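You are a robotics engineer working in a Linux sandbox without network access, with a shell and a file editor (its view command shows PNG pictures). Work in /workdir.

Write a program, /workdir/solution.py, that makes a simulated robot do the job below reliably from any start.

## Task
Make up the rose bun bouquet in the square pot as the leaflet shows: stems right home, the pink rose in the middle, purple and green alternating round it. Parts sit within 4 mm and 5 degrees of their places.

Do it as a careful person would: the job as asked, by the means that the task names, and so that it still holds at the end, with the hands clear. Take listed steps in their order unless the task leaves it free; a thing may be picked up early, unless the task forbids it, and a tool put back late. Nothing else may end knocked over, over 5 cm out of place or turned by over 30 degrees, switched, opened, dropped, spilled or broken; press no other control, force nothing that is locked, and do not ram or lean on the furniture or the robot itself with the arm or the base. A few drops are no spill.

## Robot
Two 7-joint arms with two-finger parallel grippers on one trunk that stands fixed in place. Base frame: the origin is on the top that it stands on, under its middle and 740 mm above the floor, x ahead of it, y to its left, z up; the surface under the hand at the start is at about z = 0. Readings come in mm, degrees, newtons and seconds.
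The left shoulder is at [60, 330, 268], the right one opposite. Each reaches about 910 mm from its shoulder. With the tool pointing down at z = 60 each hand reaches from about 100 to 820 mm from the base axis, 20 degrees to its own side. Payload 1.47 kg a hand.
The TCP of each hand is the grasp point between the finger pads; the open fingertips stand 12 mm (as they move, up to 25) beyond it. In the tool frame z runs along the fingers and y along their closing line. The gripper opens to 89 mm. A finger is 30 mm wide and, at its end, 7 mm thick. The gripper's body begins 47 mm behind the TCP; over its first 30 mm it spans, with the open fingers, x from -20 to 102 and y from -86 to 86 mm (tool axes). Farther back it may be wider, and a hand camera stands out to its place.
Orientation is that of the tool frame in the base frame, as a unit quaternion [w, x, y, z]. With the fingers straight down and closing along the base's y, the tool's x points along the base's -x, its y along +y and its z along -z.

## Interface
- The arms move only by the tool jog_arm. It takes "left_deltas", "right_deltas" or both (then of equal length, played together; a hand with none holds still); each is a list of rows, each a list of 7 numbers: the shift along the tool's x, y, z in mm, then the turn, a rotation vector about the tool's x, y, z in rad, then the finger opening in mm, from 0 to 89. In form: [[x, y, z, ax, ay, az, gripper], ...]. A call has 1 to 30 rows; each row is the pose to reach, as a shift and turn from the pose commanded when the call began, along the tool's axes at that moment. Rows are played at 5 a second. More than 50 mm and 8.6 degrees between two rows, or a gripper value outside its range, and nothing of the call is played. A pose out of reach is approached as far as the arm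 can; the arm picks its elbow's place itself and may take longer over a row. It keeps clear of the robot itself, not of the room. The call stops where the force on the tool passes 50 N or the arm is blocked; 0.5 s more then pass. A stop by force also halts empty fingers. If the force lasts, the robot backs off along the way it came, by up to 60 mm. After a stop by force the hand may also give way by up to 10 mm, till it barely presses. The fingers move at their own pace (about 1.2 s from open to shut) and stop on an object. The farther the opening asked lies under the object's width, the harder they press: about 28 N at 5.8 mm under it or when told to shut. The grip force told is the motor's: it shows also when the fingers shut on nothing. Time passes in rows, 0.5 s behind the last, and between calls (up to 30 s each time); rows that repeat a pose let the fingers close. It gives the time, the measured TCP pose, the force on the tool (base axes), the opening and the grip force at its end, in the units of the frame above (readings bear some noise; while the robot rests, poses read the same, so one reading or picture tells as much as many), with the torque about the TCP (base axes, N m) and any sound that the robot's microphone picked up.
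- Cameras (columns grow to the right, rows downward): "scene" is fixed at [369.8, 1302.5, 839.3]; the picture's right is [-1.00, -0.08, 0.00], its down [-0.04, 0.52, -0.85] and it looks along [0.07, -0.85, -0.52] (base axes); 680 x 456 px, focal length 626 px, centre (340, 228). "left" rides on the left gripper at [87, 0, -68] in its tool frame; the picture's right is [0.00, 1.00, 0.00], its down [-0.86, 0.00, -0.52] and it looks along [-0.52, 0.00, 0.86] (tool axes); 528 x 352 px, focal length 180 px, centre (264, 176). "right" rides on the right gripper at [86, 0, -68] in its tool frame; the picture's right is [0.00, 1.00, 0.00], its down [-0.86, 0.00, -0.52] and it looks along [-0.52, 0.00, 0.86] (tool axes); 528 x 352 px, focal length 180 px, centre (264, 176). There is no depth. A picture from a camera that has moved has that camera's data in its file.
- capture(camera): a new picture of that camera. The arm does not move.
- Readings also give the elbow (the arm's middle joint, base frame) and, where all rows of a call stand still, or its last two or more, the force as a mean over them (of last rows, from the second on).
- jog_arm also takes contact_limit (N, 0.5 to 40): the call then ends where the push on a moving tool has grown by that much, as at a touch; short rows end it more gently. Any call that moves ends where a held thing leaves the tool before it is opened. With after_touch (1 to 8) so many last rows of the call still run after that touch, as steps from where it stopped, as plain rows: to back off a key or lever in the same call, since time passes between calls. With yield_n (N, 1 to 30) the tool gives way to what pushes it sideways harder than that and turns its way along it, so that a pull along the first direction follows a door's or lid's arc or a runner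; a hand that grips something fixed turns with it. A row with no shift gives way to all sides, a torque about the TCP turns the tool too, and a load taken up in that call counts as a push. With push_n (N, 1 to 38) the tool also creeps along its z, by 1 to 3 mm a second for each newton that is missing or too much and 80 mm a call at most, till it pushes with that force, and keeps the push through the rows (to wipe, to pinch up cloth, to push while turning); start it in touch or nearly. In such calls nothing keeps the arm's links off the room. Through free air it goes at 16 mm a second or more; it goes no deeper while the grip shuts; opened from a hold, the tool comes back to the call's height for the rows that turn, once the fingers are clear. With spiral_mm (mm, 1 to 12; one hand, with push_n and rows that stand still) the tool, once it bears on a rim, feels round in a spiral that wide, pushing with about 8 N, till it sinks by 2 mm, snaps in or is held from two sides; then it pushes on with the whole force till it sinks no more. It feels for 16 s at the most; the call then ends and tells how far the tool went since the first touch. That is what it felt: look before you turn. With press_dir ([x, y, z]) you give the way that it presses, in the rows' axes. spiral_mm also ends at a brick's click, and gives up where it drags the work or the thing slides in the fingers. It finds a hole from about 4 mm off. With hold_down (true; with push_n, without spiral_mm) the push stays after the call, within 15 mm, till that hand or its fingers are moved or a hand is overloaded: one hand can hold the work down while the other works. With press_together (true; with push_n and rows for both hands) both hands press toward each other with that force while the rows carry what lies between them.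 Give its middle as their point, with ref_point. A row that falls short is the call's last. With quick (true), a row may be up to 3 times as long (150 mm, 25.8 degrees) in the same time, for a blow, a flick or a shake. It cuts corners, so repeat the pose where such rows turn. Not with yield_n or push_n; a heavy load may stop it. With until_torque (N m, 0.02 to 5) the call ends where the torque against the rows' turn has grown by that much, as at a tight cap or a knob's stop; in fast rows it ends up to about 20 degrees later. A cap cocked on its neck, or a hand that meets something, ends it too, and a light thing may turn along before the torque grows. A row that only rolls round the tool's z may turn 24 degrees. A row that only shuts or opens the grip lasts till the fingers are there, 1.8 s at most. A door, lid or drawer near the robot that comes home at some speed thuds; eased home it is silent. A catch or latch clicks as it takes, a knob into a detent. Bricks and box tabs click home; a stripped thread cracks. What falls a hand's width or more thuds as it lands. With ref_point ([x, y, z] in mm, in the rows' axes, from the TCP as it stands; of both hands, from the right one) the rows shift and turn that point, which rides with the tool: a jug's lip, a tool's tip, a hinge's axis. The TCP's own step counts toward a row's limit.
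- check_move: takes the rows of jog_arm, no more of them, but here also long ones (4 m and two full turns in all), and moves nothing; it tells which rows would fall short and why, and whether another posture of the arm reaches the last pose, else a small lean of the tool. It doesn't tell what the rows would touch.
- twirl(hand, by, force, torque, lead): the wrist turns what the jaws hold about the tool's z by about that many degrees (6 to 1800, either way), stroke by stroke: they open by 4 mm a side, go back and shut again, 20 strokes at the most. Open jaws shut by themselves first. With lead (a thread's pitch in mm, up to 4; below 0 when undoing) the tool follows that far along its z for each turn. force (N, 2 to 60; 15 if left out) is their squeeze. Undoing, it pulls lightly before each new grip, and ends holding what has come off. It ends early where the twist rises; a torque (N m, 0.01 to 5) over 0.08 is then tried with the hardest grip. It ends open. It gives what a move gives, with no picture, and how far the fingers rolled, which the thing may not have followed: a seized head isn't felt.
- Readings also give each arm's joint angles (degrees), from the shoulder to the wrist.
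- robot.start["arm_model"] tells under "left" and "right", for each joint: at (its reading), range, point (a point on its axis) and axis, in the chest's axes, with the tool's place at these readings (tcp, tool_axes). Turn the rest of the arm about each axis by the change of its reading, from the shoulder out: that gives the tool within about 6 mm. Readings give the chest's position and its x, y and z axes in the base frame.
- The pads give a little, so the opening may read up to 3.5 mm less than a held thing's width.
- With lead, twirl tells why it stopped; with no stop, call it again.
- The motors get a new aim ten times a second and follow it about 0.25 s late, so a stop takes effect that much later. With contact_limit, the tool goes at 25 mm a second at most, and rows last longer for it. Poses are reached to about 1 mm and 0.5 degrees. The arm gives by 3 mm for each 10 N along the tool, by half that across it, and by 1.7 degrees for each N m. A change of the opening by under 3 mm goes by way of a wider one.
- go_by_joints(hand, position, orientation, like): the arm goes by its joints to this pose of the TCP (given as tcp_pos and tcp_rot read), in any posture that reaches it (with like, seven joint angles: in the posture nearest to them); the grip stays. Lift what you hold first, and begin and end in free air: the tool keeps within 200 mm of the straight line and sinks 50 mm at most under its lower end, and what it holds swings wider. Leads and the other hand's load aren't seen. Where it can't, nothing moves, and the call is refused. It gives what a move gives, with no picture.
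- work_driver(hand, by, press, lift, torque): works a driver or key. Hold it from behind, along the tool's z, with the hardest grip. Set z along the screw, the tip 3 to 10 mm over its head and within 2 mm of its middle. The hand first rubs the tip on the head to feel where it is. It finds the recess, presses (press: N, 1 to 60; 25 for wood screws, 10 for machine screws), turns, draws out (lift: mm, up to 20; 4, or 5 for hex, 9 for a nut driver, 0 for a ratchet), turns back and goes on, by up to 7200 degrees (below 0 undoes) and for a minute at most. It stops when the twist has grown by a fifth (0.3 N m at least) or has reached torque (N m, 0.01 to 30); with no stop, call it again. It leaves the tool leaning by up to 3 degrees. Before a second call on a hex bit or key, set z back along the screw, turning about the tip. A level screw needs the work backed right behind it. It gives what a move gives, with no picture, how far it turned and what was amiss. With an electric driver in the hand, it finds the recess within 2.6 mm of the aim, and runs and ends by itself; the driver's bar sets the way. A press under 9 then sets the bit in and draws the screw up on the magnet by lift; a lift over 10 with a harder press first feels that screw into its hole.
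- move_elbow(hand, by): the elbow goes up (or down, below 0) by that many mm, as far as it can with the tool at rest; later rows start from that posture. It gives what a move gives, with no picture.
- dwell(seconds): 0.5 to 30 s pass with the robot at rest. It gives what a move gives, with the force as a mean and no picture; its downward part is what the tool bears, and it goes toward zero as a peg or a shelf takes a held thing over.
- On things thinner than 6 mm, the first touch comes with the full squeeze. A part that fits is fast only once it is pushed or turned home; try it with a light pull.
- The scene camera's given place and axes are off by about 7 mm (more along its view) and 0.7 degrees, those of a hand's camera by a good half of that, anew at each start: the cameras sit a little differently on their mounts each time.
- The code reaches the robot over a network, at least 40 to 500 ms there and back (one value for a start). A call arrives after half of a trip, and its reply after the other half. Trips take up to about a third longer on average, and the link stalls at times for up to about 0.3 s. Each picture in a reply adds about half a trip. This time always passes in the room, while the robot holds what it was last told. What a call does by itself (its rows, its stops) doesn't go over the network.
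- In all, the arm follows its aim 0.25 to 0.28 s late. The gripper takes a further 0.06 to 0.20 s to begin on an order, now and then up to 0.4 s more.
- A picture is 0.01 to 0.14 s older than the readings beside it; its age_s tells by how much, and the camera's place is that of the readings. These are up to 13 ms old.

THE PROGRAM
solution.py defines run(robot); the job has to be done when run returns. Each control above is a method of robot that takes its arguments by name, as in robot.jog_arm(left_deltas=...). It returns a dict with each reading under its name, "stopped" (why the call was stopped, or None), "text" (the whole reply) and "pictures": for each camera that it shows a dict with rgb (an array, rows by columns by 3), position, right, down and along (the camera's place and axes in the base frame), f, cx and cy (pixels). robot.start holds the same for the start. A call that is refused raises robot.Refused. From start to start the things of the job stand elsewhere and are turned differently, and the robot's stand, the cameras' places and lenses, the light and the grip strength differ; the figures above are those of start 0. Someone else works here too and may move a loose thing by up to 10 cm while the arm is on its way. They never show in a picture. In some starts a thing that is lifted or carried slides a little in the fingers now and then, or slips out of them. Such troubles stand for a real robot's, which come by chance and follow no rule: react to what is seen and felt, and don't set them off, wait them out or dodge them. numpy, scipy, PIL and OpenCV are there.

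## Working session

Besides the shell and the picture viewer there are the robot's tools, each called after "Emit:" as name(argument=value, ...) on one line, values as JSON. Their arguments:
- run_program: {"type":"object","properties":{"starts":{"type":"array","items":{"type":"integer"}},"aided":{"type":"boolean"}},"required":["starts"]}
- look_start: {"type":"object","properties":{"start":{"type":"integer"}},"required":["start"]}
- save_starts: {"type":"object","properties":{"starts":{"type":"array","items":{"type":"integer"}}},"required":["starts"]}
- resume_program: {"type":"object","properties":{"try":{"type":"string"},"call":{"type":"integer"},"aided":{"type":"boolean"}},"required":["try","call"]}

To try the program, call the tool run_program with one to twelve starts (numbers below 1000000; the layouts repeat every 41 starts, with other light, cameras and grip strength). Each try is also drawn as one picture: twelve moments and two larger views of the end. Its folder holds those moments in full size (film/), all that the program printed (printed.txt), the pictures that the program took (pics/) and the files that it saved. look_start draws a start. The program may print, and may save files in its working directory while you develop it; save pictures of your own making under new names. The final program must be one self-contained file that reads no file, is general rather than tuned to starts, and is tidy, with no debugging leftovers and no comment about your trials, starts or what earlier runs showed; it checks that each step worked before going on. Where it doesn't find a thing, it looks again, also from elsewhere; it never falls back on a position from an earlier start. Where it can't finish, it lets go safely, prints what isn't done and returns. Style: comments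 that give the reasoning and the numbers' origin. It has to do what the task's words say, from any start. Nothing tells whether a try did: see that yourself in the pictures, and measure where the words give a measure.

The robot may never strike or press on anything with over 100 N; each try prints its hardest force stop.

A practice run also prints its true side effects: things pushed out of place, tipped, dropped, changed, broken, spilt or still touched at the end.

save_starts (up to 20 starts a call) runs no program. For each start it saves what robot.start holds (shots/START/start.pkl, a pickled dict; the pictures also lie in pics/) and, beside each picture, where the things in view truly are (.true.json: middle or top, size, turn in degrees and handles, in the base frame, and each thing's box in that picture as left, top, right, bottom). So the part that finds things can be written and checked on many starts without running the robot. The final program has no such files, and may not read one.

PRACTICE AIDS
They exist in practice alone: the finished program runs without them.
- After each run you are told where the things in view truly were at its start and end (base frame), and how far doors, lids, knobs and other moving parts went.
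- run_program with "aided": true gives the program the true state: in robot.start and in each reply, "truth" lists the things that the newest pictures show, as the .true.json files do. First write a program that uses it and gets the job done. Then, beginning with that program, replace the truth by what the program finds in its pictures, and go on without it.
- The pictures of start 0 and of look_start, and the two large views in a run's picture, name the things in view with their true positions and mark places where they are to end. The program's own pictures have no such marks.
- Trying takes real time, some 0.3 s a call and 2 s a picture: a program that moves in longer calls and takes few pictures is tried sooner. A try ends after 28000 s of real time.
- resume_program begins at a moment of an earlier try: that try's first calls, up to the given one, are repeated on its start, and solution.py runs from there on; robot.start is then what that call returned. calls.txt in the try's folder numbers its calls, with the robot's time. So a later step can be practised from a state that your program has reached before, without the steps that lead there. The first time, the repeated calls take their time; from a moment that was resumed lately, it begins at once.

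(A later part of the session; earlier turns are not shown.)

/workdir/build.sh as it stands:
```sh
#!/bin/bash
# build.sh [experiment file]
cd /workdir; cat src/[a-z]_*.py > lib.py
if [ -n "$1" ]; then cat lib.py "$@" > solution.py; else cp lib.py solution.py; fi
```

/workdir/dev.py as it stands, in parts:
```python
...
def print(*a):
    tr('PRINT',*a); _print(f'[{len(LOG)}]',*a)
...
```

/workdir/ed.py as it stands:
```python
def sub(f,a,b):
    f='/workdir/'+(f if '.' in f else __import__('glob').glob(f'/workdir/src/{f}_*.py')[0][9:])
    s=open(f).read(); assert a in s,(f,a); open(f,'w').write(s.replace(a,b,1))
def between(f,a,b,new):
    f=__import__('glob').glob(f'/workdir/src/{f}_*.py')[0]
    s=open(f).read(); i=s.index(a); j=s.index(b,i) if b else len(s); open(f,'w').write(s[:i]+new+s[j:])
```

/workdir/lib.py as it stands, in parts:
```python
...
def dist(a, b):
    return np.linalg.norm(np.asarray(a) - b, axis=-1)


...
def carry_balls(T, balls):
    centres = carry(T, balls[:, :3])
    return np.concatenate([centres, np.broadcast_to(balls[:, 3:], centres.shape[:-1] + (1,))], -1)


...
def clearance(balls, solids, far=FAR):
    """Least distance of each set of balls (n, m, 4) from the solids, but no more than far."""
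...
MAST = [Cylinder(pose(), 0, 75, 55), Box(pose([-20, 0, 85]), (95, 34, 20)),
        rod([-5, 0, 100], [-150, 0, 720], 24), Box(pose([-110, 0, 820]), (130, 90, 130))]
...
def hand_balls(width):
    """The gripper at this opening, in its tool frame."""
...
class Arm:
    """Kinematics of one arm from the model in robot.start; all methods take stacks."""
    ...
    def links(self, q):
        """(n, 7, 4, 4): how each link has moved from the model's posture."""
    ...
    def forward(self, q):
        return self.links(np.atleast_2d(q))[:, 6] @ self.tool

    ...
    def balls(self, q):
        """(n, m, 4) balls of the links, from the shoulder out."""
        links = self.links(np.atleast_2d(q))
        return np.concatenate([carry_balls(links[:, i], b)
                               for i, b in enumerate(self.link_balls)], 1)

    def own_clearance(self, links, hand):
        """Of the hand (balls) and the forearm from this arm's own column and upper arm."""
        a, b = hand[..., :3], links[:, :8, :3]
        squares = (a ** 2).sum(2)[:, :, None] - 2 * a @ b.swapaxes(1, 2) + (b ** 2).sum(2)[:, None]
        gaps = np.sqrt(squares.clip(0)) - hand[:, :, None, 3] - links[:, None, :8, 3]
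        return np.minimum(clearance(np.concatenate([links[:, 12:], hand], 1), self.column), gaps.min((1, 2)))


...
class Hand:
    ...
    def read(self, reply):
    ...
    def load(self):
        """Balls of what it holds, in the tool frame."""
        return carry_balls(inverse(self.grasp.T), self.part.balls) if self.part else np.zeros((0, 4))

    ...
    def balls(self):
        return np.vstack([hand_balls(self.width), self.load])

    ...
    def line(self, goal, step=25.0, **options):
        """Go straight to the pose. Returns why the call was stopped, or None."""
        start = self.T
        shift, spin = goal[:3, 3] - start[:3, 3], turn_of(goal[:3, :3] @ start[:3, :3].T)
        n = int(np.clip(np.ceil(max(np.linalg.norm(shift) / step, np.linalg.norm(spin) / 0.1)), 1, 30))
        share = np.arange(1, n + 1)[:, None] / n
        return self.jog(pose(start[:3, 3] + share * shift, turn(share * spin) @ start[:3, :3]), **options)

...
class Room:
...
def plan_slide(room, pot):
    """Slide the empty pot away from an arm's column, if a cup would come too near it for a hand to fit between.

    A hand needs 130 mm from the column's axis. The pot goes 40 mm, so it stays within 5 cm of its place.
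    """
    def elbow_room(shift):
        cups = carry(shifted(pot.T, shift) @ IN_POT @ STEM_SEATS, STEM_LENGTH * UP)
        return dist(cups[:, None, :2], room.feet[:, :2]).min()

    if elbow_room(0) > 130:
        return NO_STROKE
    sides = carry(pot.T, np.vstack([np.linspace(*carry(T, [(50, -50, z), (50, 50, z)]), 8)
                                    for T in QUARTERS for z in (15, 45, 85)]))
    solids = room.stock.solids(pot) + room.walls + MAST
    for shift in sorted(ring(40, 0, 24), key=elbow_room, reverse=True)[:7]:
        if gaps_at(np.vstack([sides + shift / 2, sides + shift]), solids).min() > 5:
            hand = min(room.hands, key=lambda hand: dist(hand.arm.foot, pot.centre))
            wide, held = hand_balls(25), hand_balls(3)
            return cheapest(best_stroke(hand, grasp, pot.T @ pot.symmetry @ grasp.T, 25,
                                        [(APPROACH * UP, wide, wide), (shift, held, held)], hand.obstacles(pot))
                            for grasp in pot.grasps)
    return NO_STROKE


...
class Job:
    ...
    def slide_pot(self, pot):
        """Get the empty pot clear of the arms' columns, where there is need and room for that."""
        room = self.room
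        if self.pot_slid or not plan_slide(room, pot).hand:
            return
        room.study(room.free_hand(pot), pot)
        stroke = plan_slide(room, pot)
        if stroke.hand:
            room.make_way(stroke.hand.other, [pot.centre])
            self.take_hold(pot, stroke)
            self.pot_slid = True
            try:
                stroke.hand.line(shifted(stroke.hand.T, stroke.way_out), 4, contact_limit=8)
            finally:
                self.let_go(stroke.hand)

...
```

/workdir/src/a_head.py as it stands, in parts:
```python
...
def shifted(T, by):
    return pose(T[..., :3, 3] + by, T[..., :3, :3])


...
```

```bash
cd /workdir; grep -v '  pic' runs/020_start17/trace.txt | cut -c1-260 | sed -n 1,30p; grep -E 'plan_tr|REFUSED|Setback|leant' runs/020_start17/trace.txt | cut -c1-220 | sed -n 1,60p; grep -n '  pic' runs/020_start17/trace.txt | sed -n 18,28p
```

```text
[40] survey -> 18 views, walls 2, missing [] hol[210. 585.  95.] pot[231. 331.  50.] ste[362. 332.  24.] ste[513. 484.  25.] ste[423. 768.  24.] ste[516. 588.  24.] gre[234.  15.  23.] gre[154.  33.  23.] pur[319. 133.  24.] pur[127. 150.  25.] pin[213.  99.  
[40] inspect 
[40] slide_pot 
[46]     fit pot 2 S 0.78/404 moved [ 0.5 -0.8 -0. ] 0.3 err [-0.4 -0.5 -0.2] tilt 0.3/0
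[46]     fit pot 2 S 0.78/404 moved [ 0.5 -0.8 -0. ] 0.3 err [-0.4 -0.5 -0.2] tilt 0.3/0
[49]     fit pot 1 S 0.75/193 moved [0.  0.7 0.1] 0.1 err [-0.3  0.2 -0.4] tilt 0.1/0
[50]    jog_arm left [277.1, 349.8, 93.9] F [0.5, -0.8, -0.5] w 24.8 0.1 
[51]     fit pot 1 S 0.59/268 moved [-1.2  0.2  0.1] 0.5 err [-1.5 -0.4 -0.4] tilt 0.1/0
[53]    jog_arm left [282.4, 350.9, 95.3] F [7.3, 1.2, 0.2] w 5.2 26.4 ['stopped in row 3 (left hand): touch']
[55] plan_transfer -> holder [209.8 585.1  95.3] cost 7.0 left 20/53 open 71 direct 1.0s
[60]     fit pot 2 S 0.90/393 moved [ 1.9  1.6 -0.4] 0.2 err [0.2 0.1 0.2] tilt 0.6/0
[60]     fit pot 2 S 0.90/393 moved [ 1.9  1.6 -0.4] 0.2 err [0.2 0.1 0.2] tilt 0.6/0
[60]     fit stem 2 S 0.93/163 moved [ 0.1 -0.  -0. ] 0.2 err [ 0.6  0.1 -0. ] tilt 77.5/78
[65]     fit holder 2 S 0.95/756 moved [-0.6 -0.6  0.1] 0.2 err [0.3 0.5 0.1] tilt 0.1/0
[65]     fit holder 2 S 0.95/756 moved [-0.6 -0.6  0.1] 0.2 err [0.3 0.5 0.1] tilt 0.1/0
[65] plan_transfer -> holder [209.3 584.5  95. ] cost 8.7 left 20/53 open 71 direct 1.0s
[65] pick 
[68]     fit holder 1 S 0.96/301 moved [ 0.2 -0.2 -0. ] 0.1 err [ 0.4  0.3 -0.3] tilt 0.1/0
[69]    jog_arm left [206.7, 585.9, 166.8] F [-1.0, -1.2, -0.1] w 70.8 0.0 
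[70]     fit holder 1 S 0.96/506 moved [ 0.  -0.3  0.2] 0.1 err [ 0.3  0.2 -0.1] tilt 0.1/0
[73]     fit holder 1 H 0.95/478 moved [-0.1 -0.1 -0.1] 0.2 err [-0.3  0.1  0. ] tilt 0.1/0
[73] fit 
[75]     fit holder 1 H 0.91/524 moved [ 0.3 -0.1 -0.2] 0.5 err [0.8 0.2 0.6] tilt 0.7/1
[75]     fit pot 1 S 0.90/80 moved [-2.6 -0.4 -0. ] 0.1 err [-2.5 -0.3 -0.5] tilt 0.0/0
[75] insert 
[77]    jog_arm left [242.6, 332.3, 266.4] F [0.8, -0.9, -0.4] w 54.1 26.5 
[78]     fit holder 1 H 0.90/510 moved [-0.3  0.1 -0.1] 0.3 err [ 0.4  0.  -0.3] tilt 0.4/0
[78]     fit pot 1 S 0.82/98 moved [ 0.8 -0.6 -0. ] 0.1 err [ 1.  -0.5 -0.5] tilt 0.0/0
[80]    jog_arm left [242.5, 332.8, 213.4] F [0.3, 0.2, -1.0] w 54.1 27.0 ['stopped in row 19 (left hand): touch']
[82] inspect 
[55] plan_transfer -> holder [209.8 585.1  95.3] cost 7.0 left 20/53 open 71 direct 1.0s
[65] plan_transfer -> holder [209.3 584.5  95. ] cost 8.7 left 20/53 open 71 direct 1.0s
[86] plan_transfer -> stem [512.6 483.8  24.6] cost 24.0 left 45/53 open 71 relay [173.7 850.2   2.8] 5.6s
[91] plan_transfer -> stem [512.5 483.4  24.4] cost 26.3 left 45/53 open 71 relay [-113.2  631.     2.8] 1.8s
[105] plan_transfer -> stem [-27.1 677.3  24.1] cost 18.9 left 35/53 open 71 direct 8.3s
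[110] plan_transfer -> stem [-25.2 671.9  24.2] cost 21.0 left 35/53 open 71 direct 2.2s
[126] REFUSED go_by_joints it found no way there; nothing moved {'hand': 'left', 'position': [351.7, 543.7, 331.8], 'orientation': [0.4, -0.5, 0.8, 0.1], 'like': [3.6, -32.5, -7.8, 141.4, 123.7, -46.7, 88.4]}
[126] REFUSED go_by_joints it found no way there; nothing moved {'hand': 'left', 'position': [453.6, 522.4, 398.9], 'orientation': [0.5, -0.0, 0.8, 0.2], 'like': [4.1, -33.6, -6.8, 142.0, 102.2, -25.9, 60.6]}
[129] REFUSED go_by_joints it found no way there; nothing moved {'hand': 'left', 'position': [154.9, 394.0, 294.0], 'orientation': [0.0, 0.9, -0.3, -0.2], 'like': [2.4, -30.2, -9.8, 139.8, 168.1, -88.1, 142.8]}
[130] REFUSED go_by_joints it found no way there; nothing moved {'hand': 'left', 'position': [154.9, 394.0, 294.0], 'orientation': [0.0, 0.9, -0.3, -0.2], 'like': [2.4, -30.2, -9.8, 139.8, 168.1, -88.1, 142.8]}
[131] REFUSED go_by_joints it found no way there; nothing moved {'hand': 'left', 'position': [154.9, 394.0, 294.0], 'orientation': [0.0, 0.9, -0.3, -0.2], 'like': [2.4, -30.2, -9.8, 139.8, 168.1, -88.1, 142.8]}
[132] REFUSED go_by_joints it found no way there; nothing moved {'hand': 'left', 'position': [154.9, 394.0, 294.0], 'orientation': [0.0, 0.9, -0.3, -0.2], 'like': [2.4, -30.2, -9.8, 139.8, 168.1, -88.1, 142.8]}
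[132] PRINT Setback: a move of the left arm was refused: it found no way there; nothing moved.
[134] REFUSED go_by_joints it found no way there; nothing moved {'hand': 'left', 'position': [399.8, 611.4, 225.7], 'orientation': [0.2, -0.1, 1.0, 0.1], 'like': [-34.3, -21.0, -6.8, 148.7, 8.1, 25.7, 139.6]}
[134] REFUSED go_by_joints it found no way there; nothing moved {'hand': 'left', 'position': [446.1, 650.3, 345.3], 'orientation': [0.5, -0.3, 0.8, 0.1], 'like': [-26.0, -23.3, -6.8, 146.4, 47.1, -1.6, 138.1]}
[142] plan_transfer -> stem [ 52.2 601.3  24.1] cost 18.8 left 35/53 open 71 direct 8.8s
[147] plan_transfer -> stem [ 53.2 600.4  24.2] cost 20.8 left 35/53 open 71 direct 2.5s
[167] REFUSED go_by_joints it found no way there; nothing moved {'hand': 'left', 'position': [153.6, 362.6, 259.3], 'orientation': [-0.0, 0.9, 0.4, -0.2], 'like': [-7.2, -56.6, -6.8, 152.3, -3.4, 109.2, 41.4]}
[167] REFUSED go_by_joints it found no way there; nothing moved {'hand': 'left', 'position': [159.2, 351.7, 251.5], 'orientation': [-0.0, 0.9, 0.3, -0.2], 'like': [-5.6, -58.1, -6.1, 154.0, -1.7, 107.0, 33.9]}
[168] REFUSED go_by_joints it found no way there; nothing moved {'hand': 'left', 'position': [159.2, 351.7, 251.5], 'orientation': [-0.0, 0.9, 0.3, -0.2], 'like': [-5.6, -58.1, -6.1, 154.0, -1.7, 107.0, 33.9]}
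[168] REFUSED go_by_joints it found no way there; nothing moved {'hand': 'left', 'position': [160.6, 348.8, 250.1], 'orientation': [-0.0, 0.9, 0.3, -0.2], 'like': [-5.7, -58.5, -5.5, 154.4, -1.1, 106.5, 31.5]}
[173] plan_transfer -> stem [516.2 588.2  24.4] cost 5.3 left 45/53 open 71 direct 1.9s
[179] plan_transfer -> stem [517.5 585.4  24.8] cost 7.2 left 45/53 open 71 direct 0.8s
[202] plan_transfer -> stem [362.5 332.1  24.2] cost 11.0 left -120/53 open 71 relay [543.  589.7   2.8] 3.9s
[207] plan_transfer -> stem [362.2 331.4  24.6] cost 13.3 left -120/53 open 71 relay [-18.9 844.1   2.8] 2.5s
[222] plan_transfer -> stem [ 76.9 825.   24.1] cost 5.1 left 35/53 open 71 direct 1.3s
[228] plan_transfer -> stem [ 77.9 823.8  24.3] cost 6.9 left 35/53 open 71 direct 0.8s
[252] plan_transfer -> stem [423.3 767.6  23.9] cost 11.7 left 78/7 open 25 relay [-17.6 734.3   2.8] 2.1s
[258] plan_transfer -> stem [423.2 767.6  24.3] cost 13.4 left -78/7 open 25 relay [587.8 326.    2.8] 1.9s
[272] plan_transfer -> stem [586.4 423.7  24.1] cost 5.0 left 35/53 open 71 direct 0.6s
[278] plan_transfer -> stem [587.4 422.4  23.8] cost 6.9 left 35/53 open 71 direct 0.5s
[326] plan_transfer -> green rose [233.9  14.7  22.9] cost 16.5 left 26/47 open 64.8 direct 6.0s
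[332] plan_transfer -> green rose [233.7  14.3  27. ] cost 18.2 left 26/47 open 64.8 direct 2.2s
[346]    go_by_joints left [149.7, 382.4, 263.3] F [2.3, 0.5, -0.5] w 48.3 19.6 ['the left upper arm leant on something, up to 6 N']
[356] plan_transfer -> green rose [154.4  33.2  22.7] cost 4.8 left -0/47 open 64.8 direct 0.9s
[362] plan_transfer -> green rose [154.7  33.   27. ] cost 6.6 left -0/47 open 64.8 direct 0.8s
[384] plan_transfer -> purple rose [319.1 132.8  24.1] cost 9.6 left -0/47 open 64.8 relay [237.   8.   8.] 3.9s
[394] plan_transfer -> purple rose [319.1 132.5  24.3] cost 11.5 left -0/47 open 64.8 relay [237.   8.   8.] 2.0s
[408] plan_transfer -> purple rose [237.   8.  27.] cost 4.9 right -0/47 open 64.8 direct 1.5s
[415] plan_transfer -> purple rose [236.1   9.7  27. ] cost 12.8 right -0/47 open 64.8 relay [237.  33.   8.] 3.6s
[429] plan_transfer -> purple rose [237.  33.  27.] cost 4.8 right -0/47 open 64.8 direct 1.4s
[435] plan_transfer -> purple rose [237.4  33.4  27. ] cost 11.4 right 26/47 open 64.8 direct 0.4s
[461] plan_transfer -> purple rose [126.9 149.9  25.1] cost 10.0 right -0/47 open 64.8 relay [237.   8.   8.] 3.5s
[474] plan_transfer -> purple rose [125.4 150.4  23.7] cost 13.6 right -26/47 open 64.8 relay [162.  33.   8.] 4.1s
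[488] plan_transfer -> purple rose [162.  33.  27.] cost 4.7 left -0/47 open 64.8 direct 0.6s
[500] plan_transfer -> purple rose [160.8  29.4  27. ] cost 6.7 left -0/47 open 64.8 direct 0.6s
[523] plan_transfer -> pink rose [212.7  99.   27. ] cost 6.2 right -14/47 open 64.8 direct 1.1s
[529] plan_transfer -> pink rose [212.5  99.9  27. ] cost 8.1 right -14/47 open 64.8 direct 0.8s
18:[40]   pic 17 right
22:[44]   pic 18 left
23:[46]   pic 19 left
26:[49]   pic 20 left
29:[51]   pic 21 left
33:[58]   pic 22 left
34:[60]   pic 23 left
38:[63]   pic 24 left
39:[65]   pic 25 left
44:[68]   pic 26 left
47:[70]   pic 27 left
```

```bash
cd /workdir && cat > t18.py <<'E'
import pickle,sys
exec(open('lib.py').read()); np.set_printoptions(suppress=True,precision=0,linewidth=220)
s,L=pickle.load(open(f'runs/{sys.argv[1]}/log.pkl','rb')); L=[x for x in L if not isinstance(x[1],str)]; h=sys.argv[3]; a=Arm(s,h); n=int(sys.argv[2])
Q=[(i+1,np.radians(r[h+'_joint angles']),r[h+'_width'],k) for i,(k,r) in enumerate(L) if h+'_joint angles' in r and n-4<i+1<n+3]
for (i,q0,w,_),(j,q1,w,k) in zip(Q,Q[1:]):
    q=np.linspace(q0,q1,12); links=a.balls(q); hb=carry_balls(a.forward(q),hand_balls(w))
    g=dist(hb[:,:,None,:3],links[:,None,:12,:3])-hb[:,:,None,3]-links[:,None,:12,3]
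    m=np.unravel_index(g[:,:,:8].argmin(),g[:,:,:8].shape)
    print(j,k,np.degrees(q1),'own',g[:,:,:8].min((1,2)),m,hand_balls(w)[m[1]],'mast',clearance(links,MAST,200).min().round())
E
python3 t18.py 020_start17 346 left; grep '  pic' runs/020_start17/trace.txt | grep -E '^\[34[0-9]\]'
```

```text
345 go_by_joints [-58. -59. -12. 149.  14. 114.   4.] own [50. 45. 40. 35. 30. 26. 22. 18. 15. 12. 10.  8.] (np.int64(11), np.int64(61), np.int64(0)) [-15. -31.  23.   0.] mast 63.0
346 go_by_joints [-58. -61. -12. 156.  12. 109.   2.] own [ 8.  8.  8.  8.  8.  8.  8.  9.  9. 10. 11. 12.] (np.int64(3), np.int64(61), np.int64(0)) [-15. -31.  23.   0.] mast 56.0
347 jog_arm [-57. -62. -10. 165.  15. 101.   2.] own [12. 14. 16. 18. 20. 21. 23. 22. 19. 18. 16. 14.] (np.int64(0), np.int64(42), np.int64(0)) [-12. -28.  12.   4.] mast 54.0
[341]   pic 104 left
[344]   pic 105 left
[348]   pic 106 left
```

```bash
cd /workdir && python3 - <<'E'
from ed import *
sub('m','''stroke.hand.line(shifted(stroke.hand.T, stroke.way_out), 4, contact_limit=8)''','''# It drags with about 8 N.
                stroke.hand.line(shifted(stroke.hand.T, stroke.way_out), 4, contact_limit=18)''')
sub('k','A hand needs 130 mm','A hand needs 150 mm')
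sub('k','elbow_room(0) > 130','elbow_room(0) > 150')
sub('d','''        gaps = np.sqrt(squares.clip(0)) - hand[:, :, None, 3] - links[:, None, :8, 3]''','''        # The housings' edges stand out of the balls by up to 8 mm.
        gaps = np.sqrt(squares.clip(0)) - hand[:, :, None, 3] - links[:, None, :8, 3] - 8''')
E
./build.sh dev.py; OMP_NUM_THREADS=1 python3 t2.py 17 > v/t2a.txt & OMP_NUM_THREADS=1 python3 t2.py 3 7; wait; cat v/t2a.txt; python3 final.py 020_start17 020_start20 020_start21; grep -E 'REFUSED|leant|Setback' runs/020_start2?/trace.txt | cut -c1-200
```

```text
3 slide[ 28.28 -28.28   0.  ] 3.4 [ 27. -45.   6. 163.   4.  65.  82.] h7l20 s5r25 s5l35 s10l78> s5l35 s10l78> s5l35 g7r26 g8r14 p7l26 p11r26 p5r-0 25
7 h7l-20 s6l58 s6l58 s6l58 s12l0> s5l35 g9l26 g5r-0 p6r14 p9r-0> p5l-0 p6r-14 21
17 slide[38.64 10.35  0.  ] 4.2 [ -8. -47.   2. 165.   3.  66. 104.] h7l-20 s8l58 s5l35 s5l25 s15l0> s5l35 g12l26 g5l-0 p9l-0> p5l-0 p9r-0> p5r-0 p6r-14 31
020_start17 holder [-0.9  0.4 84. ] yaw 0.0 tilt 0 | pin r1.4 side0.0 z217.0 t0 | cup r42.5 side-0.4 z114.0 t22 | pur r68.5 side-0.2 z173.0 t22 | cup r41.8 side1.4 z114.0 t22 | gre r68.7 side2.0 z173.0 t22 | cup r41.6 side-0.8 z114.0 t22 | pur r67.8 side1.6 z173.0 t22 | cup r41.8 side1.4 z114.0 t22 | gre r68.9 side-1.2 z173.0 t22
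020_start20 holder [-0.6  0.8 84. ] yaw 0.0 tilt 0 | pin r0.0 side0.0 z217.0 t0 | cup r42.3 side0.6 z114.0 t22 | pur r67.5 side1.0 z173.0 t22 | cup r42.2 side-0.4 z114.0 t22 | gre r69.4 side-0.3 z173.0 t22 | cup r42.2 side-0.4 z114.0 t22 | pur r69.4 side-0.3 z173.0 t22 | cup r42.2 side-0.4 z114.0 t22 | gre r68.3 side-1.1 z173.0 t22
020_start21 holder [-0.6  0.8 84. ] yaw 0.0 tilt 0 | pin r2.2 side0.0 z217.0 t0 | cup r42.2 side0.3 z114.0 t22 | pur r68.4 side1.0 z173.0 t22 | cup r42.1 side-0.7 z114.0 t22 | gre r69.3 side-0.0 z173.0 t22 | cup r42.2 side0.3 z114.0 t22 | pur r68.5 side2.0 z173.0 t22 | cup r42.2 side0.3 z114.0 t22 | gre r68.2 side-0.9 z173.0 t22
runs/020_start21/trace.txt:[123] REFUSED go_by_joints it found no way there; nothing moved {'hand': 'left', 'position': [461.6, 74.2, 385.1], 'orientation': [0.5, -0.3, 0.7, 0.4], 'like': [56.7, 17.6,
```

```bash
cd /workdir && ls && wc -l src/*.py && cat build.sh && cat dev.py && ls runs | tail -30
```

```text
build.sh
caltest.py
crop.py
dev.py
devbase.py
dump.py
ed.py
explib.py
fake.py
fc.py
final.py
grab.py
grabr.py
grabs.py
hfit.py
hfit2.py
hfit3.py
ids.py
inhand.py
lay.py
lib.py
mont.py
mount26.pkl
off.py
ortho.py
pics
pics.py
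replay.py
roseshape.py
rp.py
rs.py
rs2.py
rs3.py
rt.py
runs
shots
solution.py
src
start0
state.py
surveys.py
svtest.py
t1.py
t10.py
t11.py
t11b.py
t12.py
t13.py
t14.py
t15.py
t16.py
t17.py
t18.py
t2.py
t3.py
t4.py
t5.py
t6.py
t7.py
t8.py
t9.py
v
x1.py
x2.py
x3.py
x4.py
x5.py
x6.py
x7.py
   119 src/a_head.py
    99 src/b_solids.py
   198 src/c_parts.py
   155 src/d_arm.py
   305 src/e_view.py
   244 src/f_find.py
   234 src/g_stock.py
   285 src/h_hand.py
   211 src/j_room.py
   186 src/k_plan.py
   377 src/m_job.py
  2413 total
#!/bin/bash
# build.sh [experiment file]
cd /workdir; cat src/[a-z]_*.py > lib.py
if [ -n "$1" ]; then cat lib.py "$@" > solution.py; else cp lib.py solution.py; fi

import pickle,time,traceback
np.set_printoptions(suppress=True,precision=1,linewidth=200)
TR=[]; LOG=[]; TRUTH=[[]]
def tr(*a): TR.append(f'[{len([1 for k,r in LOG if not isinstance(r,str)])}] '+' '.join(map(str,a)))
class Rec:
    def __init__(s,r): s.r=r; s.start=r.start; s.Refused=r.Refused; s.n=0
    def __getattr__(s,k):
        f=getattr(s.r,k)
        def g(**kw):
            try: r=f(**kw)
            except s.Refused as e:
                LOG.append((k,str(e))); tr('REFUSED',k,e,{a:np.round(b,1).tolist() if a!='hand' else b for a,b in kw.items() if 'delt' not in a}); raise
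            q=dict(r)
            if r.get('pictures'): q['pictures']={c:{a:b for a,b in p.items() if a!='rgb'} for c,p in r['pictures'].items()}
            LOG.append((k,q))
            if r.get('truth'): TRUTH[0]=r['truth']
            if k=='capture': tr('  pic',s.n,kw['camera']); s.n+=1
            else:
                h=kw.get('hand') or ('left' if 'left_deltas' in kw else 'right')
                extra=[l[:230].replace('the force on the tool changed by as much as was asked; the commanded pose now lies on the row\'s line, as far along as the tool got','touch') for l in r['text'].split('\n') if l and not l.startswith(('time','left_','right_','chest','left joints','right joints'))]
                if extra or 'contact_limit' in kw or 'push_n' in kw: tr('  ',k,h,r[h+'_tcp_pos'],'F',r[h+'_ft_force'],'w',r[h+'_width'],r[h+'_finger_force'],extra or '')
            return r
        return g
def truth_err(name,T,part):
    best=''
    ts=[t for t in TRUTH[0] if {'pot':'gift','holder':'holder','stem':'cupped'}.get(name,name.split()[0]+' steamed') in t['name']]
    if ts:
        c=carry(T,UP*{'pot':43.5,'holder':81.7,'stem':57.5}.get(name,20.8)); t=min(ts,key=lambda t:dist(t['centre'],c))
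        best=f"err {c-t['centre']} tilt {np.degrees(angle_between(T[:3,2],UP)):.1f}/{t['tilt']}"
    return best
_fit=Stock.fit
def fit_(self,part,views,slack,*a,**k):
    r=_fit(self,part,views,slack,*a,**k)
    if len(views)<5:
        d=inverse(k.get('T',part.T))@r.T
        tr('    fit',part.name,len(views),'H' if slack is IN_FINGERS else 'S' if slack is SLIDING else 'A',f'{r.share:.2f}/{r.seen}','moved',part.moved_to(r.T).centre-part.moved_to(k.get('T',part.T)).centre,f'{np.degrees(np.linalg.norm(turn_of(d[:3,:3]))):.1f}',truth_err(part.name,r.T,part))
    return r
Stock.fit=fit_
def wrap(cls,name,before=None,after=None):
    f=getattr(cls,name) if isinstance(cls,type) else cls[name]
    def g(*a,**k):
        if before: tr(name,before(*a,**k))
        t=time.process_time(); r=f(*a,**k)
        if after: tr(name,'->',after(r,*a,**k),f'{time.process_time()-t:.1f}s')
        return r
    setattr(cls,name,g) if isinstance(cls,type) else cls.__setitem__(name,g)
def lean(g): return f'{np.degrees(np.arctan2(-g.T[2,0],-g.T[2,2])):.0f}/{g.width:.0f}'
wrap(globals(),'plan_transfer',after=lambda p,*a:f"{p.part.name} {p.part.centre} cost {p.cost:.1f} {p.pick.hand.name} {lean(p.pick.grasp)} open {p.pick.opening} "+('direct' if p.rest is None else f'relay {p.rest[:3,3]}') if p.part else 'NONE')
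wrap(Room,'survey',after=lambda r,s:f"{len(s.views)} views, walls {len(s.walls)}, missing {s.stock.missing()} "+' '.join(f"{p.name[:3]}{'*' if p.seat is not None else ''}{p.centre.round()}" for p in s.stock.parts))
for n in ('slide_pot','pick','fit','lay_down','insert','inspect','leave'): wrap(Job,n,before=lambda *a:'')
_print=print
def print(*a):
    tr('PRINT',*a); _print(f'[{len(LOG)}]',*a)
_run=run
def run(robot):
    t=time.process_time()
    try: _run(Rec(robot))
    except BaseException:
        tr(traceback.format_exc()); _print(traceback.format_exc()[-600:])
    open('trace.txt','w').write('\n'.join(TR)); pickle.dump((robot.start,LOG),open('log.pkl','wb'))
    _print('cpu',round(time.process_time()-t))
016_start3
017_start10
017_start11
017_start12
017_start13
017_start14
017_start15
017_start4
017_start5
017_start6
017_start7
017_start8
017_start9
018_start15
018_start16
018_start17
018_start18
019_start11
019_start12
019_start15
019_start16
019_start17
019_start18
019_start19
019_start25
019_start4
019_start9
020_start17
020_start20
020_start21
```

```bash
cd /workdir && cat src/a_head.py src/b_solids.py src/c_parts.py
```

```text
"""Make up the rose bun bouquet: holder into the pot, four stems, four roses, the pink rose.

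Lengths are in mm, angles in radians, places in the base frame unless a comment says otherwise.
"""
from collections import namedtuple
from contextlib import suppress
from itertools import islice, product

import cv2
import numpy as np
from scipy import ndimage
from scipy.optimize import least_squares
from scipy.sparse.csgraph import connected_components
from scipy.spatial import cKDTree
from scipy.spatial.transform import Rotation

HANDS = ("left", "right")
UP = np.array([0.0, 0.0, 1.0])
DEG = np.pi / 180


class Trouble(Exception):
    """A step did not work out, and things may no longer be where they were: look round anew."""


class Hitch(Trouble):
    """A step did not work out, but all is still where it is thought to be: try it another way."""


# ------------------------------------------------------------------ geometry

def unit(v):
    v = np.asarray(v, float)
    return v / np.maximum(np.linalg.norm(v, axis=-1, keepdims=True), 1e-9)


def dist(a, b):
    return np.linalg.norm(np.asarray(a) - b, axis=-1)


def angle_between(a, b):
    return np.arccos(np.clip((unit(a) * unit(b)).sum(-1), -1, 1))


def heading(angle):
    angle = np.asarray(angle, float)
    return np.stack([np.cos(angle), np.sin(angle), 0 * angle], -1)


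def turn(vector):
    """Rotation matrix (or a stack of them) from a rotation vector."""
    return Rotation.from_rotvec(vector).as_matrix()


def turn_of(R):
    return Rotation.from_matrix(R).as_rotvec()


def frame(z, x_hint=None):
    """Axes with the given z, and x as near to the hint as may be."""
    z = unit(z)
    if x_hint is None:
        x_hint = np.where(np.abs(z[..., 2:]) > 0.9, [1.0, 0, 0], UP)
    x = unit(x_hint - z * (z * x_hint).sum(-1, keepdims=True))
    z = np.broadcast_to(z, x.shape)
    return np.stack([x, np.cross(z, x), z], -1)


def pose(p=(0, 0, 0), R=np.eye(3)):
    """4 x 4 pose (or a stack of them)."""
    p, R = np.asarray(p, float), np.asarray(R, float)
    T = np.zeros(np.broadcast_shapes(p.shape[:-1], R.shape[:-2]) + (4, 4))
    T[..., :3, :3], T[..., :3, 3], T[..., 3, 3] = R, p, 1
    return T


def inverse(T):
    R = np.swapaxes(T[..., :3, :3], -1, -2)
    return pose(-(R @ T[..., :3, 3:])[..., 0], R)


def carry(T, points):
    """Points given in the frame T, in the frame that T is given in."""
    points = np.asarray(points, float)
    if points.ndim == 1:
        return T[..., :3, :3] @ points + T[..., :3, 3]
    return points @ np.swapaxes(T[..., :3, :3], -1, -2) + T[..., None, :3, 3]


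def shifted(T, by):
    return pose(T[..., :3, 3] + by, T[..., :3, :3])


def ring(radius, z, n=48):
    return heading(np.arange(n) * 2 * np.pi / n) * radius + z * UP


def lathe(*profile):
    """Points on a convex body of revolution, from (z, radius) pairs."""
    return np.vstack([ring(r, z, 48 if r > 6 else 16) for z, r in profile])


def square(half_x, half_y, z, corner=0.0):
    """Points round a rectangle with rounded corners."""
    arc = heading(np.linspace(0, np.pi / 2, 5))[:, :2] * corner + [half_x - corner, half_y - corner]
    xy = np.vstack([arc * s for s in ((1, 1), (-1, 1), (-1, -1), (1, -1))])
    return np.c_[xy, np.full(len(xy), z)]


def chain(a, b, n, radius):
    """n balls (x, y, z, radius) from a to b."""
    return np.c_[np.linspace(a, b, n), np.full(n, radius)]


def carry_balls(T, balls):
    centres = carry(T, balls[:, :3])
    return np.concatenate([centres, np.broadcast_to(balls[:, 3:], centres.shape[:-1] + (1,))], -1)


# ------------------------------------------------------------------ obstacles
# The robot and what it holds are sets of balls; an obstacle tells its distance from points.

FAR = 40.0  # clearances beyond this are all as good as each other


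class Box:
    def __init__(self, T, half):
        self.T, self.half = T, np.asarray(half, float)
        reach = np.abs(T[:3, :3]) @ self.half
        self.low, self.high = T[:3, 3] - reach, T[:3, 3] + reach

    def excess(self, local):
        return np.abs(local) - self.half

    def distance(self, points):
        d = self.excess((points - self.T[:3, 3]) @ self.T[:3, :3])
        return np.linalg.norm(np.maximum(d, 0), axis=1) + np.minimum(d.max(1), 0)

    def hides(self, points, eye):
        """Which of the points lie behind the box, seen from the eye."""
        a, b = carry(inverse(self.T), eye), carry(inverse(self.T), points)
        crossings = (np.array([[-self.half], [self.half]]) - a) / (b - a + 1e-9)
        return crossings.min(0).max(1) < np.minimum(crossings.max(0).min(1), 1)


class Cylinder(Box):
    """Round the z axis of T, from z0 to z1."""

    def __init__(self, T, z0, z1, radius):
        super().__init__(T @ pose(UP * (z0 + z1) / 2), (radius, radius, (z1 - z0) / 2))

    def excess(self, local):
        return np.c_[np.hypot(local[:, 0], local[:, 1]), np.abs(local[:, 2])] - self.half[1:]


class Convex:
    """What lies behind all the planes (normal, offset); one plane makes a half space."""

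    def __init__(self, normals, offsets, corners=None):
        self.normals, self.offsets = np.array(normals, float), np.array(offsets, float)
        self.low = np.full(3, -1e5) if corners is None else corners.min(0)
        self.high = np.full(3, 1e5) if corners is None else corners.max(0)

    def distance(self, points):
        return (points @ self.normals.T - self.offsets).max(1)


class Balls:
    def __init__(self, balls):
        self.centres, self.radii = balls[:, :3], balls[:, 3]
        self.low = (self.centres - balls[:, 3:]).min(0)
        self.high = (self.centres + balls[:, 3:]).max(0)
        self.tree = cKDTree(self.centres) if np.ptp(self.radii) == 0 else None

    def distance(self, points):
        if self.tree is not None:
            return self.tree.query(points)[0] - self.radii[0]
        squares = ((points ** 2).sum(1)[:, None] - 2 * points @ self.centres.T
                   + (self.centres ** 2).sum(1))
        return (np.sqrt(np.maximum(squares, 0)) - self.radii).min(1)


class Blanket(Convex):
    """Everything under a height, but for a well round each arm's foot."""

    def __init__(self, height, feet):
        super().__init__([UP], [height])
        self.feet = feet

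    def distance(self, points):
        well = 240 - dist(points[:, None, :2], self.feet[:, :2]).min(1)
        return np.maximum(super().distance(points), np.minimum(well, points[:, 2] - 170))


def rod(a, b, radius):
    a = np.array(a, float)
    return Cylinder(pose(a, frame(b - a)), 0, dist(a, b), radius)


def clearance(balls, solids, far=FAR):
    """Least distance of each set of balls (n, m, 4) from the solids, but no more than far."""
    least = np.full(balls.shape[:2], float(far))
    if balls.size:
        centres, radii = balls[..., :3], balls[..., 3]
        low = (centres - balls[..., 3:]).min(0) - far
        high = (centres + balls[..., 3:]).max(0) + far
        for solid in solids:
            near = np.flatnonzero(((low < solid.high) & (high > solid.low)).all(1))
            if len(near):
                d = solid.distance(centres[:, near].reshape(-1, 3)).reshape(len(balls), -1)
                least[:, near] = np.minimum(least[:, near], d - radii[:, near])
    return least.min(1, initial=far)


def gaps_at(points, solids, far=FAR):
    return clearance(np.c_[points, np.zeros(len(points))][:, None], solids, far)


# ------------------------------------------------------------------ the parts
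# Sizes are measured by fitting outlines to calibrated pictures. Each part's frame has its origin
# in the middle of its lower end and z along its axis.

QUARTERS = pose(R=turn(np.outer(np.radians([0, 90, 180, 270]), UP)))
POT_TOP, POT_FLOOR = 87.0, 46.0
RACK_HALF, BOARD_HALF, LEAFLET_HALF = (160, 35, 20), (115, 85, 4), (210, 96.5, 132.5)
RACK_PITCH, LEAFLET_LEAN = 83.5, 27 * DEG
STEM_LENGTH, HOLDER_TOP, CUP_DEPTH = 115.0, 162.5, 13.0

# The sockets' mouths: they lean out toward the corners of the holder's plate.
SOCKET_TILT, SOCKET_DEPTH = 22.5 * DEG, 31.0
SOCKETS = (QUARTERS @ pose(R=turn(45 * DEG * UP)) @ pose([31.1, 0, 43.8], turn([0, SOCKET_TILT, 0])))
STEM_SEATS = SOCKETS @ pose(-SOCKET_DEPTH * UP)
IN_CUP, ON_TOP = pose((STEM_LENGTH - CUP_DEPTH) * UP), pose((HOLDER_TOP - CUP_DEPTH) * UP)
IN_POT = pose(POT_FLOOR * UP)

# A leaf's middle line and half width, as (radius, half width, z); one grows toward each side.
LEAF = np.array([(12, 1, 10), (21.5, 6, 47.8), (29.2, 10.7, 65.6), (41.7, 16.6, 85),
                 (53.1, 16.9, 92.8), (65.9, 10.9, 95.2), (76.5, 2, 92.2)])


def cup_shape(rim):
    return lathe((rim, 26.3), (rim - 13.3, 25), (rim - 22.7, 7))


def cup_bulk(rim):
    """Cylinders (z0, z1, radius) round a cup; the fingers measure it as 54.6 mm across."""
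    return [(rim - 14, rim, 27.3), (rim - 19, rim, 20), (rim - 27, rim, 10)]


def cup_balls(rim):
    return np.vstack([np.c_[ring(21, rim - 6.5, 16), np.full(16, 7)], [(0, 0, rim - 12, 14)]])


def spins(step):
    return pose(R=turn(np.outer(np.radians(np.arange(0, 360, step)), UP)))


def finger_tip(width):
    """How far the tips stand beyond the TCP: the fingers swing on links 55 mm long."""
    return np.sqrt(55 ** 2 - (width / 2 - 9) ** 2) - 30.0


# T: the tool's pose in the part's frame; exact: whether the camera then sees the part's lower end
# and what it goes into, as is needed to fit it. The other grasps only serve to lay a part out anew.
Grasp = namedtuple("Grasp", "T width cost exact")


def grasp(lean, height, past, width, cost, exact, spin=0.0, roll=0.0):
    """A way to hold a part.

    The tool leans from the part's axis by so many degrees (above 0: with its camera toward the
    part's lower end), aims at the axis at that height, and its fingertips reach so far past it.
    It is turned round the part's axis by spin, and round its own by roll.
    """
    R = turn(spin * DEG * UP) @ turn([0, lean * DEG, 0]) @ np.diag([1.0, -1, -1]) @ turn(roll * DEG * UP)
    return Grasp(pose(height * UP + (past - finger_tip(width)) * R[:, 2], R), width, cost, exact)


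class Part:
    """A loose thing. shape: convex pieces as cameras see it; bulk and balls: as arms avoid it.

    symmetry: the turns that leave it the same; depth: how far it goes into what takes it up;
    entry: how long its straight way there is; squeeze: how far under its width the fingers are sent;
    push: the force (N) that takes it home; spare: from how far over its place it will drop home;
    rests: the poses in which it can be laid down.
    """
    roughness = 0.0  # mm by which the real outline strays from the shape's
    heavy = False  # whether its weight swings it round in the fingers when they tilt by some 30 degrees
    symmetry = spins(10)
    squeeze = 20.0  # the full grip
    push, spare = 6.0, 0.0
    rests = [pose()]

    def __init__(self, T, colour=None):
        self.T, self.colour = T, colour or self.colour
        self.seat = None  # once it is fitted, its pose in the holder's frame
        self.checked = False  # whether it has been seen to sit there
        self.share = 1.0  # how much of its outline was seen when it was found

    def moved_to(self, T):
        return type(self)(T, self.colour)

    @property
    def centre(self):
        return carry(self.T, self.middle * UP)

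    @property
    def tilt(self):
        return angle_between(self.T[:3, 2], UP)

    def pieces(self):
        return [carry(self.T, piece) for piece in self.shape]

    def solids(self):
        return [Cylinder(self.T, *sizes) for sizes in self.bulk]


class Pot(Part):
    name, colour, middle = "pot", "white", 50.0
    shape = [np.vstack([square(44.2, 44.2, 0, 7.5), square(50.1, 50.1, 86, 7.5)])]
    balls = np.array([(0, 0, 44, 44.0)])
    marks = np.vstack([ring(60, POT_TOP, 8), ring(50, 0, 4)])
    symmetry = QUARTERS
    # It is wider than the fingers open, so they pinch the middle of a wall, which leans out by 4 degrees.
    grasps = [held._replace(T=pose([0, 48, 70], turn([-4 * DEG, 0, 0])) @ held.T)
              for held in (grasp(0, 0, 0, 3, 0, False), grasp(0, 0, 0, 3, 0, False, roll=180))]

    def solids(self):
        return [Box(self.T @ pose(UP * POT_TOP / 2), (50, 50, POT_TOP / 2))]


class Stem(Part):
    name, colour, middle = "stem", "stem", 100.0
    shape = [cup_shape(STEM_LENGTH), lathe((92.3, 7), (83.7, 3.35)),
             lathe((0, 2), (3, 3.35), (90, 3.35))]
    bulk = cup_bulk(STEM_LENGTH) + [(0, 90, 3.3)]
    balls = np.vstack([cup_balls(STEM_LENGTH), chain(3 * UP, 87 * UP, 13, 3.3)])
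    marks = np.vstack([ring(24, STEM_LENGTH, 5), np.outer([10, 40, 70], UP)])
    depth, entry, push = SOCKET_DEPTH, 110.0, 12.0
    # Loose, it lies on its tip and on the rim of its cup.
    rests = [pose([-57, 0, 2.8], turn([0, 77.7 * DEG, 0]))]
    # Across the cup where possible; by the rod when the cup is hemmed in or lies face down; and where
    # both lie against something, by the top of the cup, between its rim and its back.
    grasps = ([grasp(lean, 108.5, 11, 53, abs(lean - 30) / 40, True) for lean in (0, 15, 25, 35, 45, 58)]
              + [grasp(lean, 108.5, 11, 53, 0.5, False) for lean in (78, 100, -60, -78, -100, -120)]
              + [grasp(lean, height, past, 7, cost, False) for lean in (62, 78, 98, -62, -78, -98)
                 for height, past, cost in ((55, 7, 1.5), (66, 4, 2), (30, 4, 2.5)) if height < 60 or abs(lean) > 70]
              + [grasp(lean, 50, 5, 7, 2, False) for lean in (-115, -135, -150)]
              + [grasp(78, 102.4, -17, 15.5, 2.5, False, roll=roll) for roll in (90, -90)])


class Holder(Part):
    name, colour, middle = "holder", "stem", 95.0
    leaves = [carry(T, np.vstack([LEAF[i:i + 2], LEAF[i:i + 2] * [1, -1, 1]]))
              for T in QUARTERS for i in range(len(LEAF) - 1)]
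    shape = [cup_shape(HOLDER_TOP), lathe((12, 4.2), (142, 4.2)),
             np.vstack([square(41.8, 41.8, 2.2, 6), square(41.8, 41.8, 11.7, 6)])] + leaves
    bulk = cup_bulk(HOLDER_TOP) + [(0, 140, 4.2), (0, 47, 39)]
    leaf_points = np.vstack([carry(T, p * [1, side, 1]) for T in QUARTERS for side in (-0.85, 0, 0.85)
                             for p in (LEAF[1:], (LEAF[1:] + LEAF[:-1]) / 2)])
    leaf_balls = np.c_[leaf_points, np.full(len(leaf_points), 4)]
    balls = np.vstack([cup_balls(HOLDER_TOP), chain(25 * UP, 135 * UP, 8, 6), leaf_balls[::3]]
                      + [carry_balls(T, chain((36, -36, 6), (36, 24, 6), 6, 6)) for T in QUARTERS])
    marks = np.vstack([ring(24, HOLDER_TOP, 4), ring(66, 96, 4)])
    symmetry, depth, entry, heavy = QUARTERS, POT_TOP - POT_FLOOR, 80.0, True
    # The cup has twelve flats, one toward each leaf.
    grasps = [grasp(lean, HOLDER_TOP - 6.5, 11, 53, abs(lean) / 10, abs(lean) < 45, spin)
              for lean in (0, 20, -20, 40, 65) for spin in (0, 30, 60)]

    def solids(self):
        return super().solids() + [Box(self.T @ pose(6 * UP), (42, 42, 6)),
                                   Balls(carry_balls(self.T, self.leaf_balls))]


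class Rose(Part):
    middle, roughness = 19.0, 1.5
    shape = [lathe((0, 18.4), (6, 19.8), (17, 20.9), (26, 19.7), (37, 12.8), (41.3, 7.5))]
    bulk = [(0, 30, 23.5), (0, 41, 16)]
    balls = np.vstack([np.c_[ring(13, 8, 8), np.full(8, 8)], [(0, 0, 22, 22)]])
    marks = np.vstack([ring(18, 20, 5), 40 * UP])
    depth, entry = CUP_DEPTH, 70.0
    # Where the hand cannot stand it quite upright, it is let go on the edge of its base and rights itself.
    # A hand turns it by a quarter turn at the most, so from its head it goes onto its side first.
    rests = [pose(), pose(5.7 * UP, turn([0, 18 * DEG, 0])), pose([-19, 0, 24], turn([0, 95 * DEG, 0]))]
    # Fallen over, it lies on its side or on its upper petals, or stands on its head.
    tumbles = np.vstack([spins(15) @ pose(R=turn([0, tilt * DEG, 0])) for tilt in (75, 115)]
                        + [pose(R=turn([0, np.pi, 0]))[None]])
    # Dark creases run between the petals of its crown; its base and the petal round that are smooth.
    crown = np.vstack([ring(4, 40, 8), ring(8, 39, 12), ring(12, 36, 16)])
    smooth = np.vstack([ring(5, 0, 6), ring(12, 0, 12), ring(19.5, 5, 16), ring(20.5, 11, 16)])
    squeeze = 4.5  # 11 to 18 N: enough for a bun, and gentle on it
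    # It is widest 25 mm up and is lost if it slides down that far, so the fingertips reach as low as
    # the rim of its cup lets them. If it slides up instead, they meet that rim first.
    spare = 8.0
    grasps = ([grasp(lean, 13.5 + abs(lean) / 6.5, 0, 46.8, abs(lean) / 12, True) for lean in (0, 14, -14, 26, -26)]
              + [grasp(lean, 24, 8, 46.8, 3, False) for lean in (42, -42, 58, -58, -72)]
              + [grasp(lean, 22, 4, 46.8, 3, False) for lean in (128, -145)]
              # Where it lies hemmed in, any way across it will do to get it out.
              + [grasp(90, 20, 8, 42 if abs(roll) == 90 else 46.8, 8, False, roll=roll)
                 for roll in (0, 45, 90, 135, 180, -135, -90, -45)])

    @property
    def name(self):
        return self.colour + " rose"


def leaflet_solid(T, margin):
    """An A3 card that leans back on its foot; it faces the frame's -y."""
    half_x, half_y, top = np.multiply(LEAFLET_HALF, (1, 1, 2))
    face = np.array([0, -np.cos(LEAFLET_LEAN), np.sin(LEAFLET_LEAN)])
    normals = np.array([face, (1, 0, 0), (-1, 0, 0), (0, 1, 0), (0, -1, 0), UP]) @ T[:3, :3].T
    offsets = np.array([-half_y * face[1], half_x + 12, half_x + 12, half_y, half_y, top]) + margin
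    box = Box(T @ pose(UP * top / 2), np.add(LEAFLET_HALF, margin + 12))
    return Convex(normals, offsets + normals @ T[:3, 3], np.array([box.low, box.high]))
```

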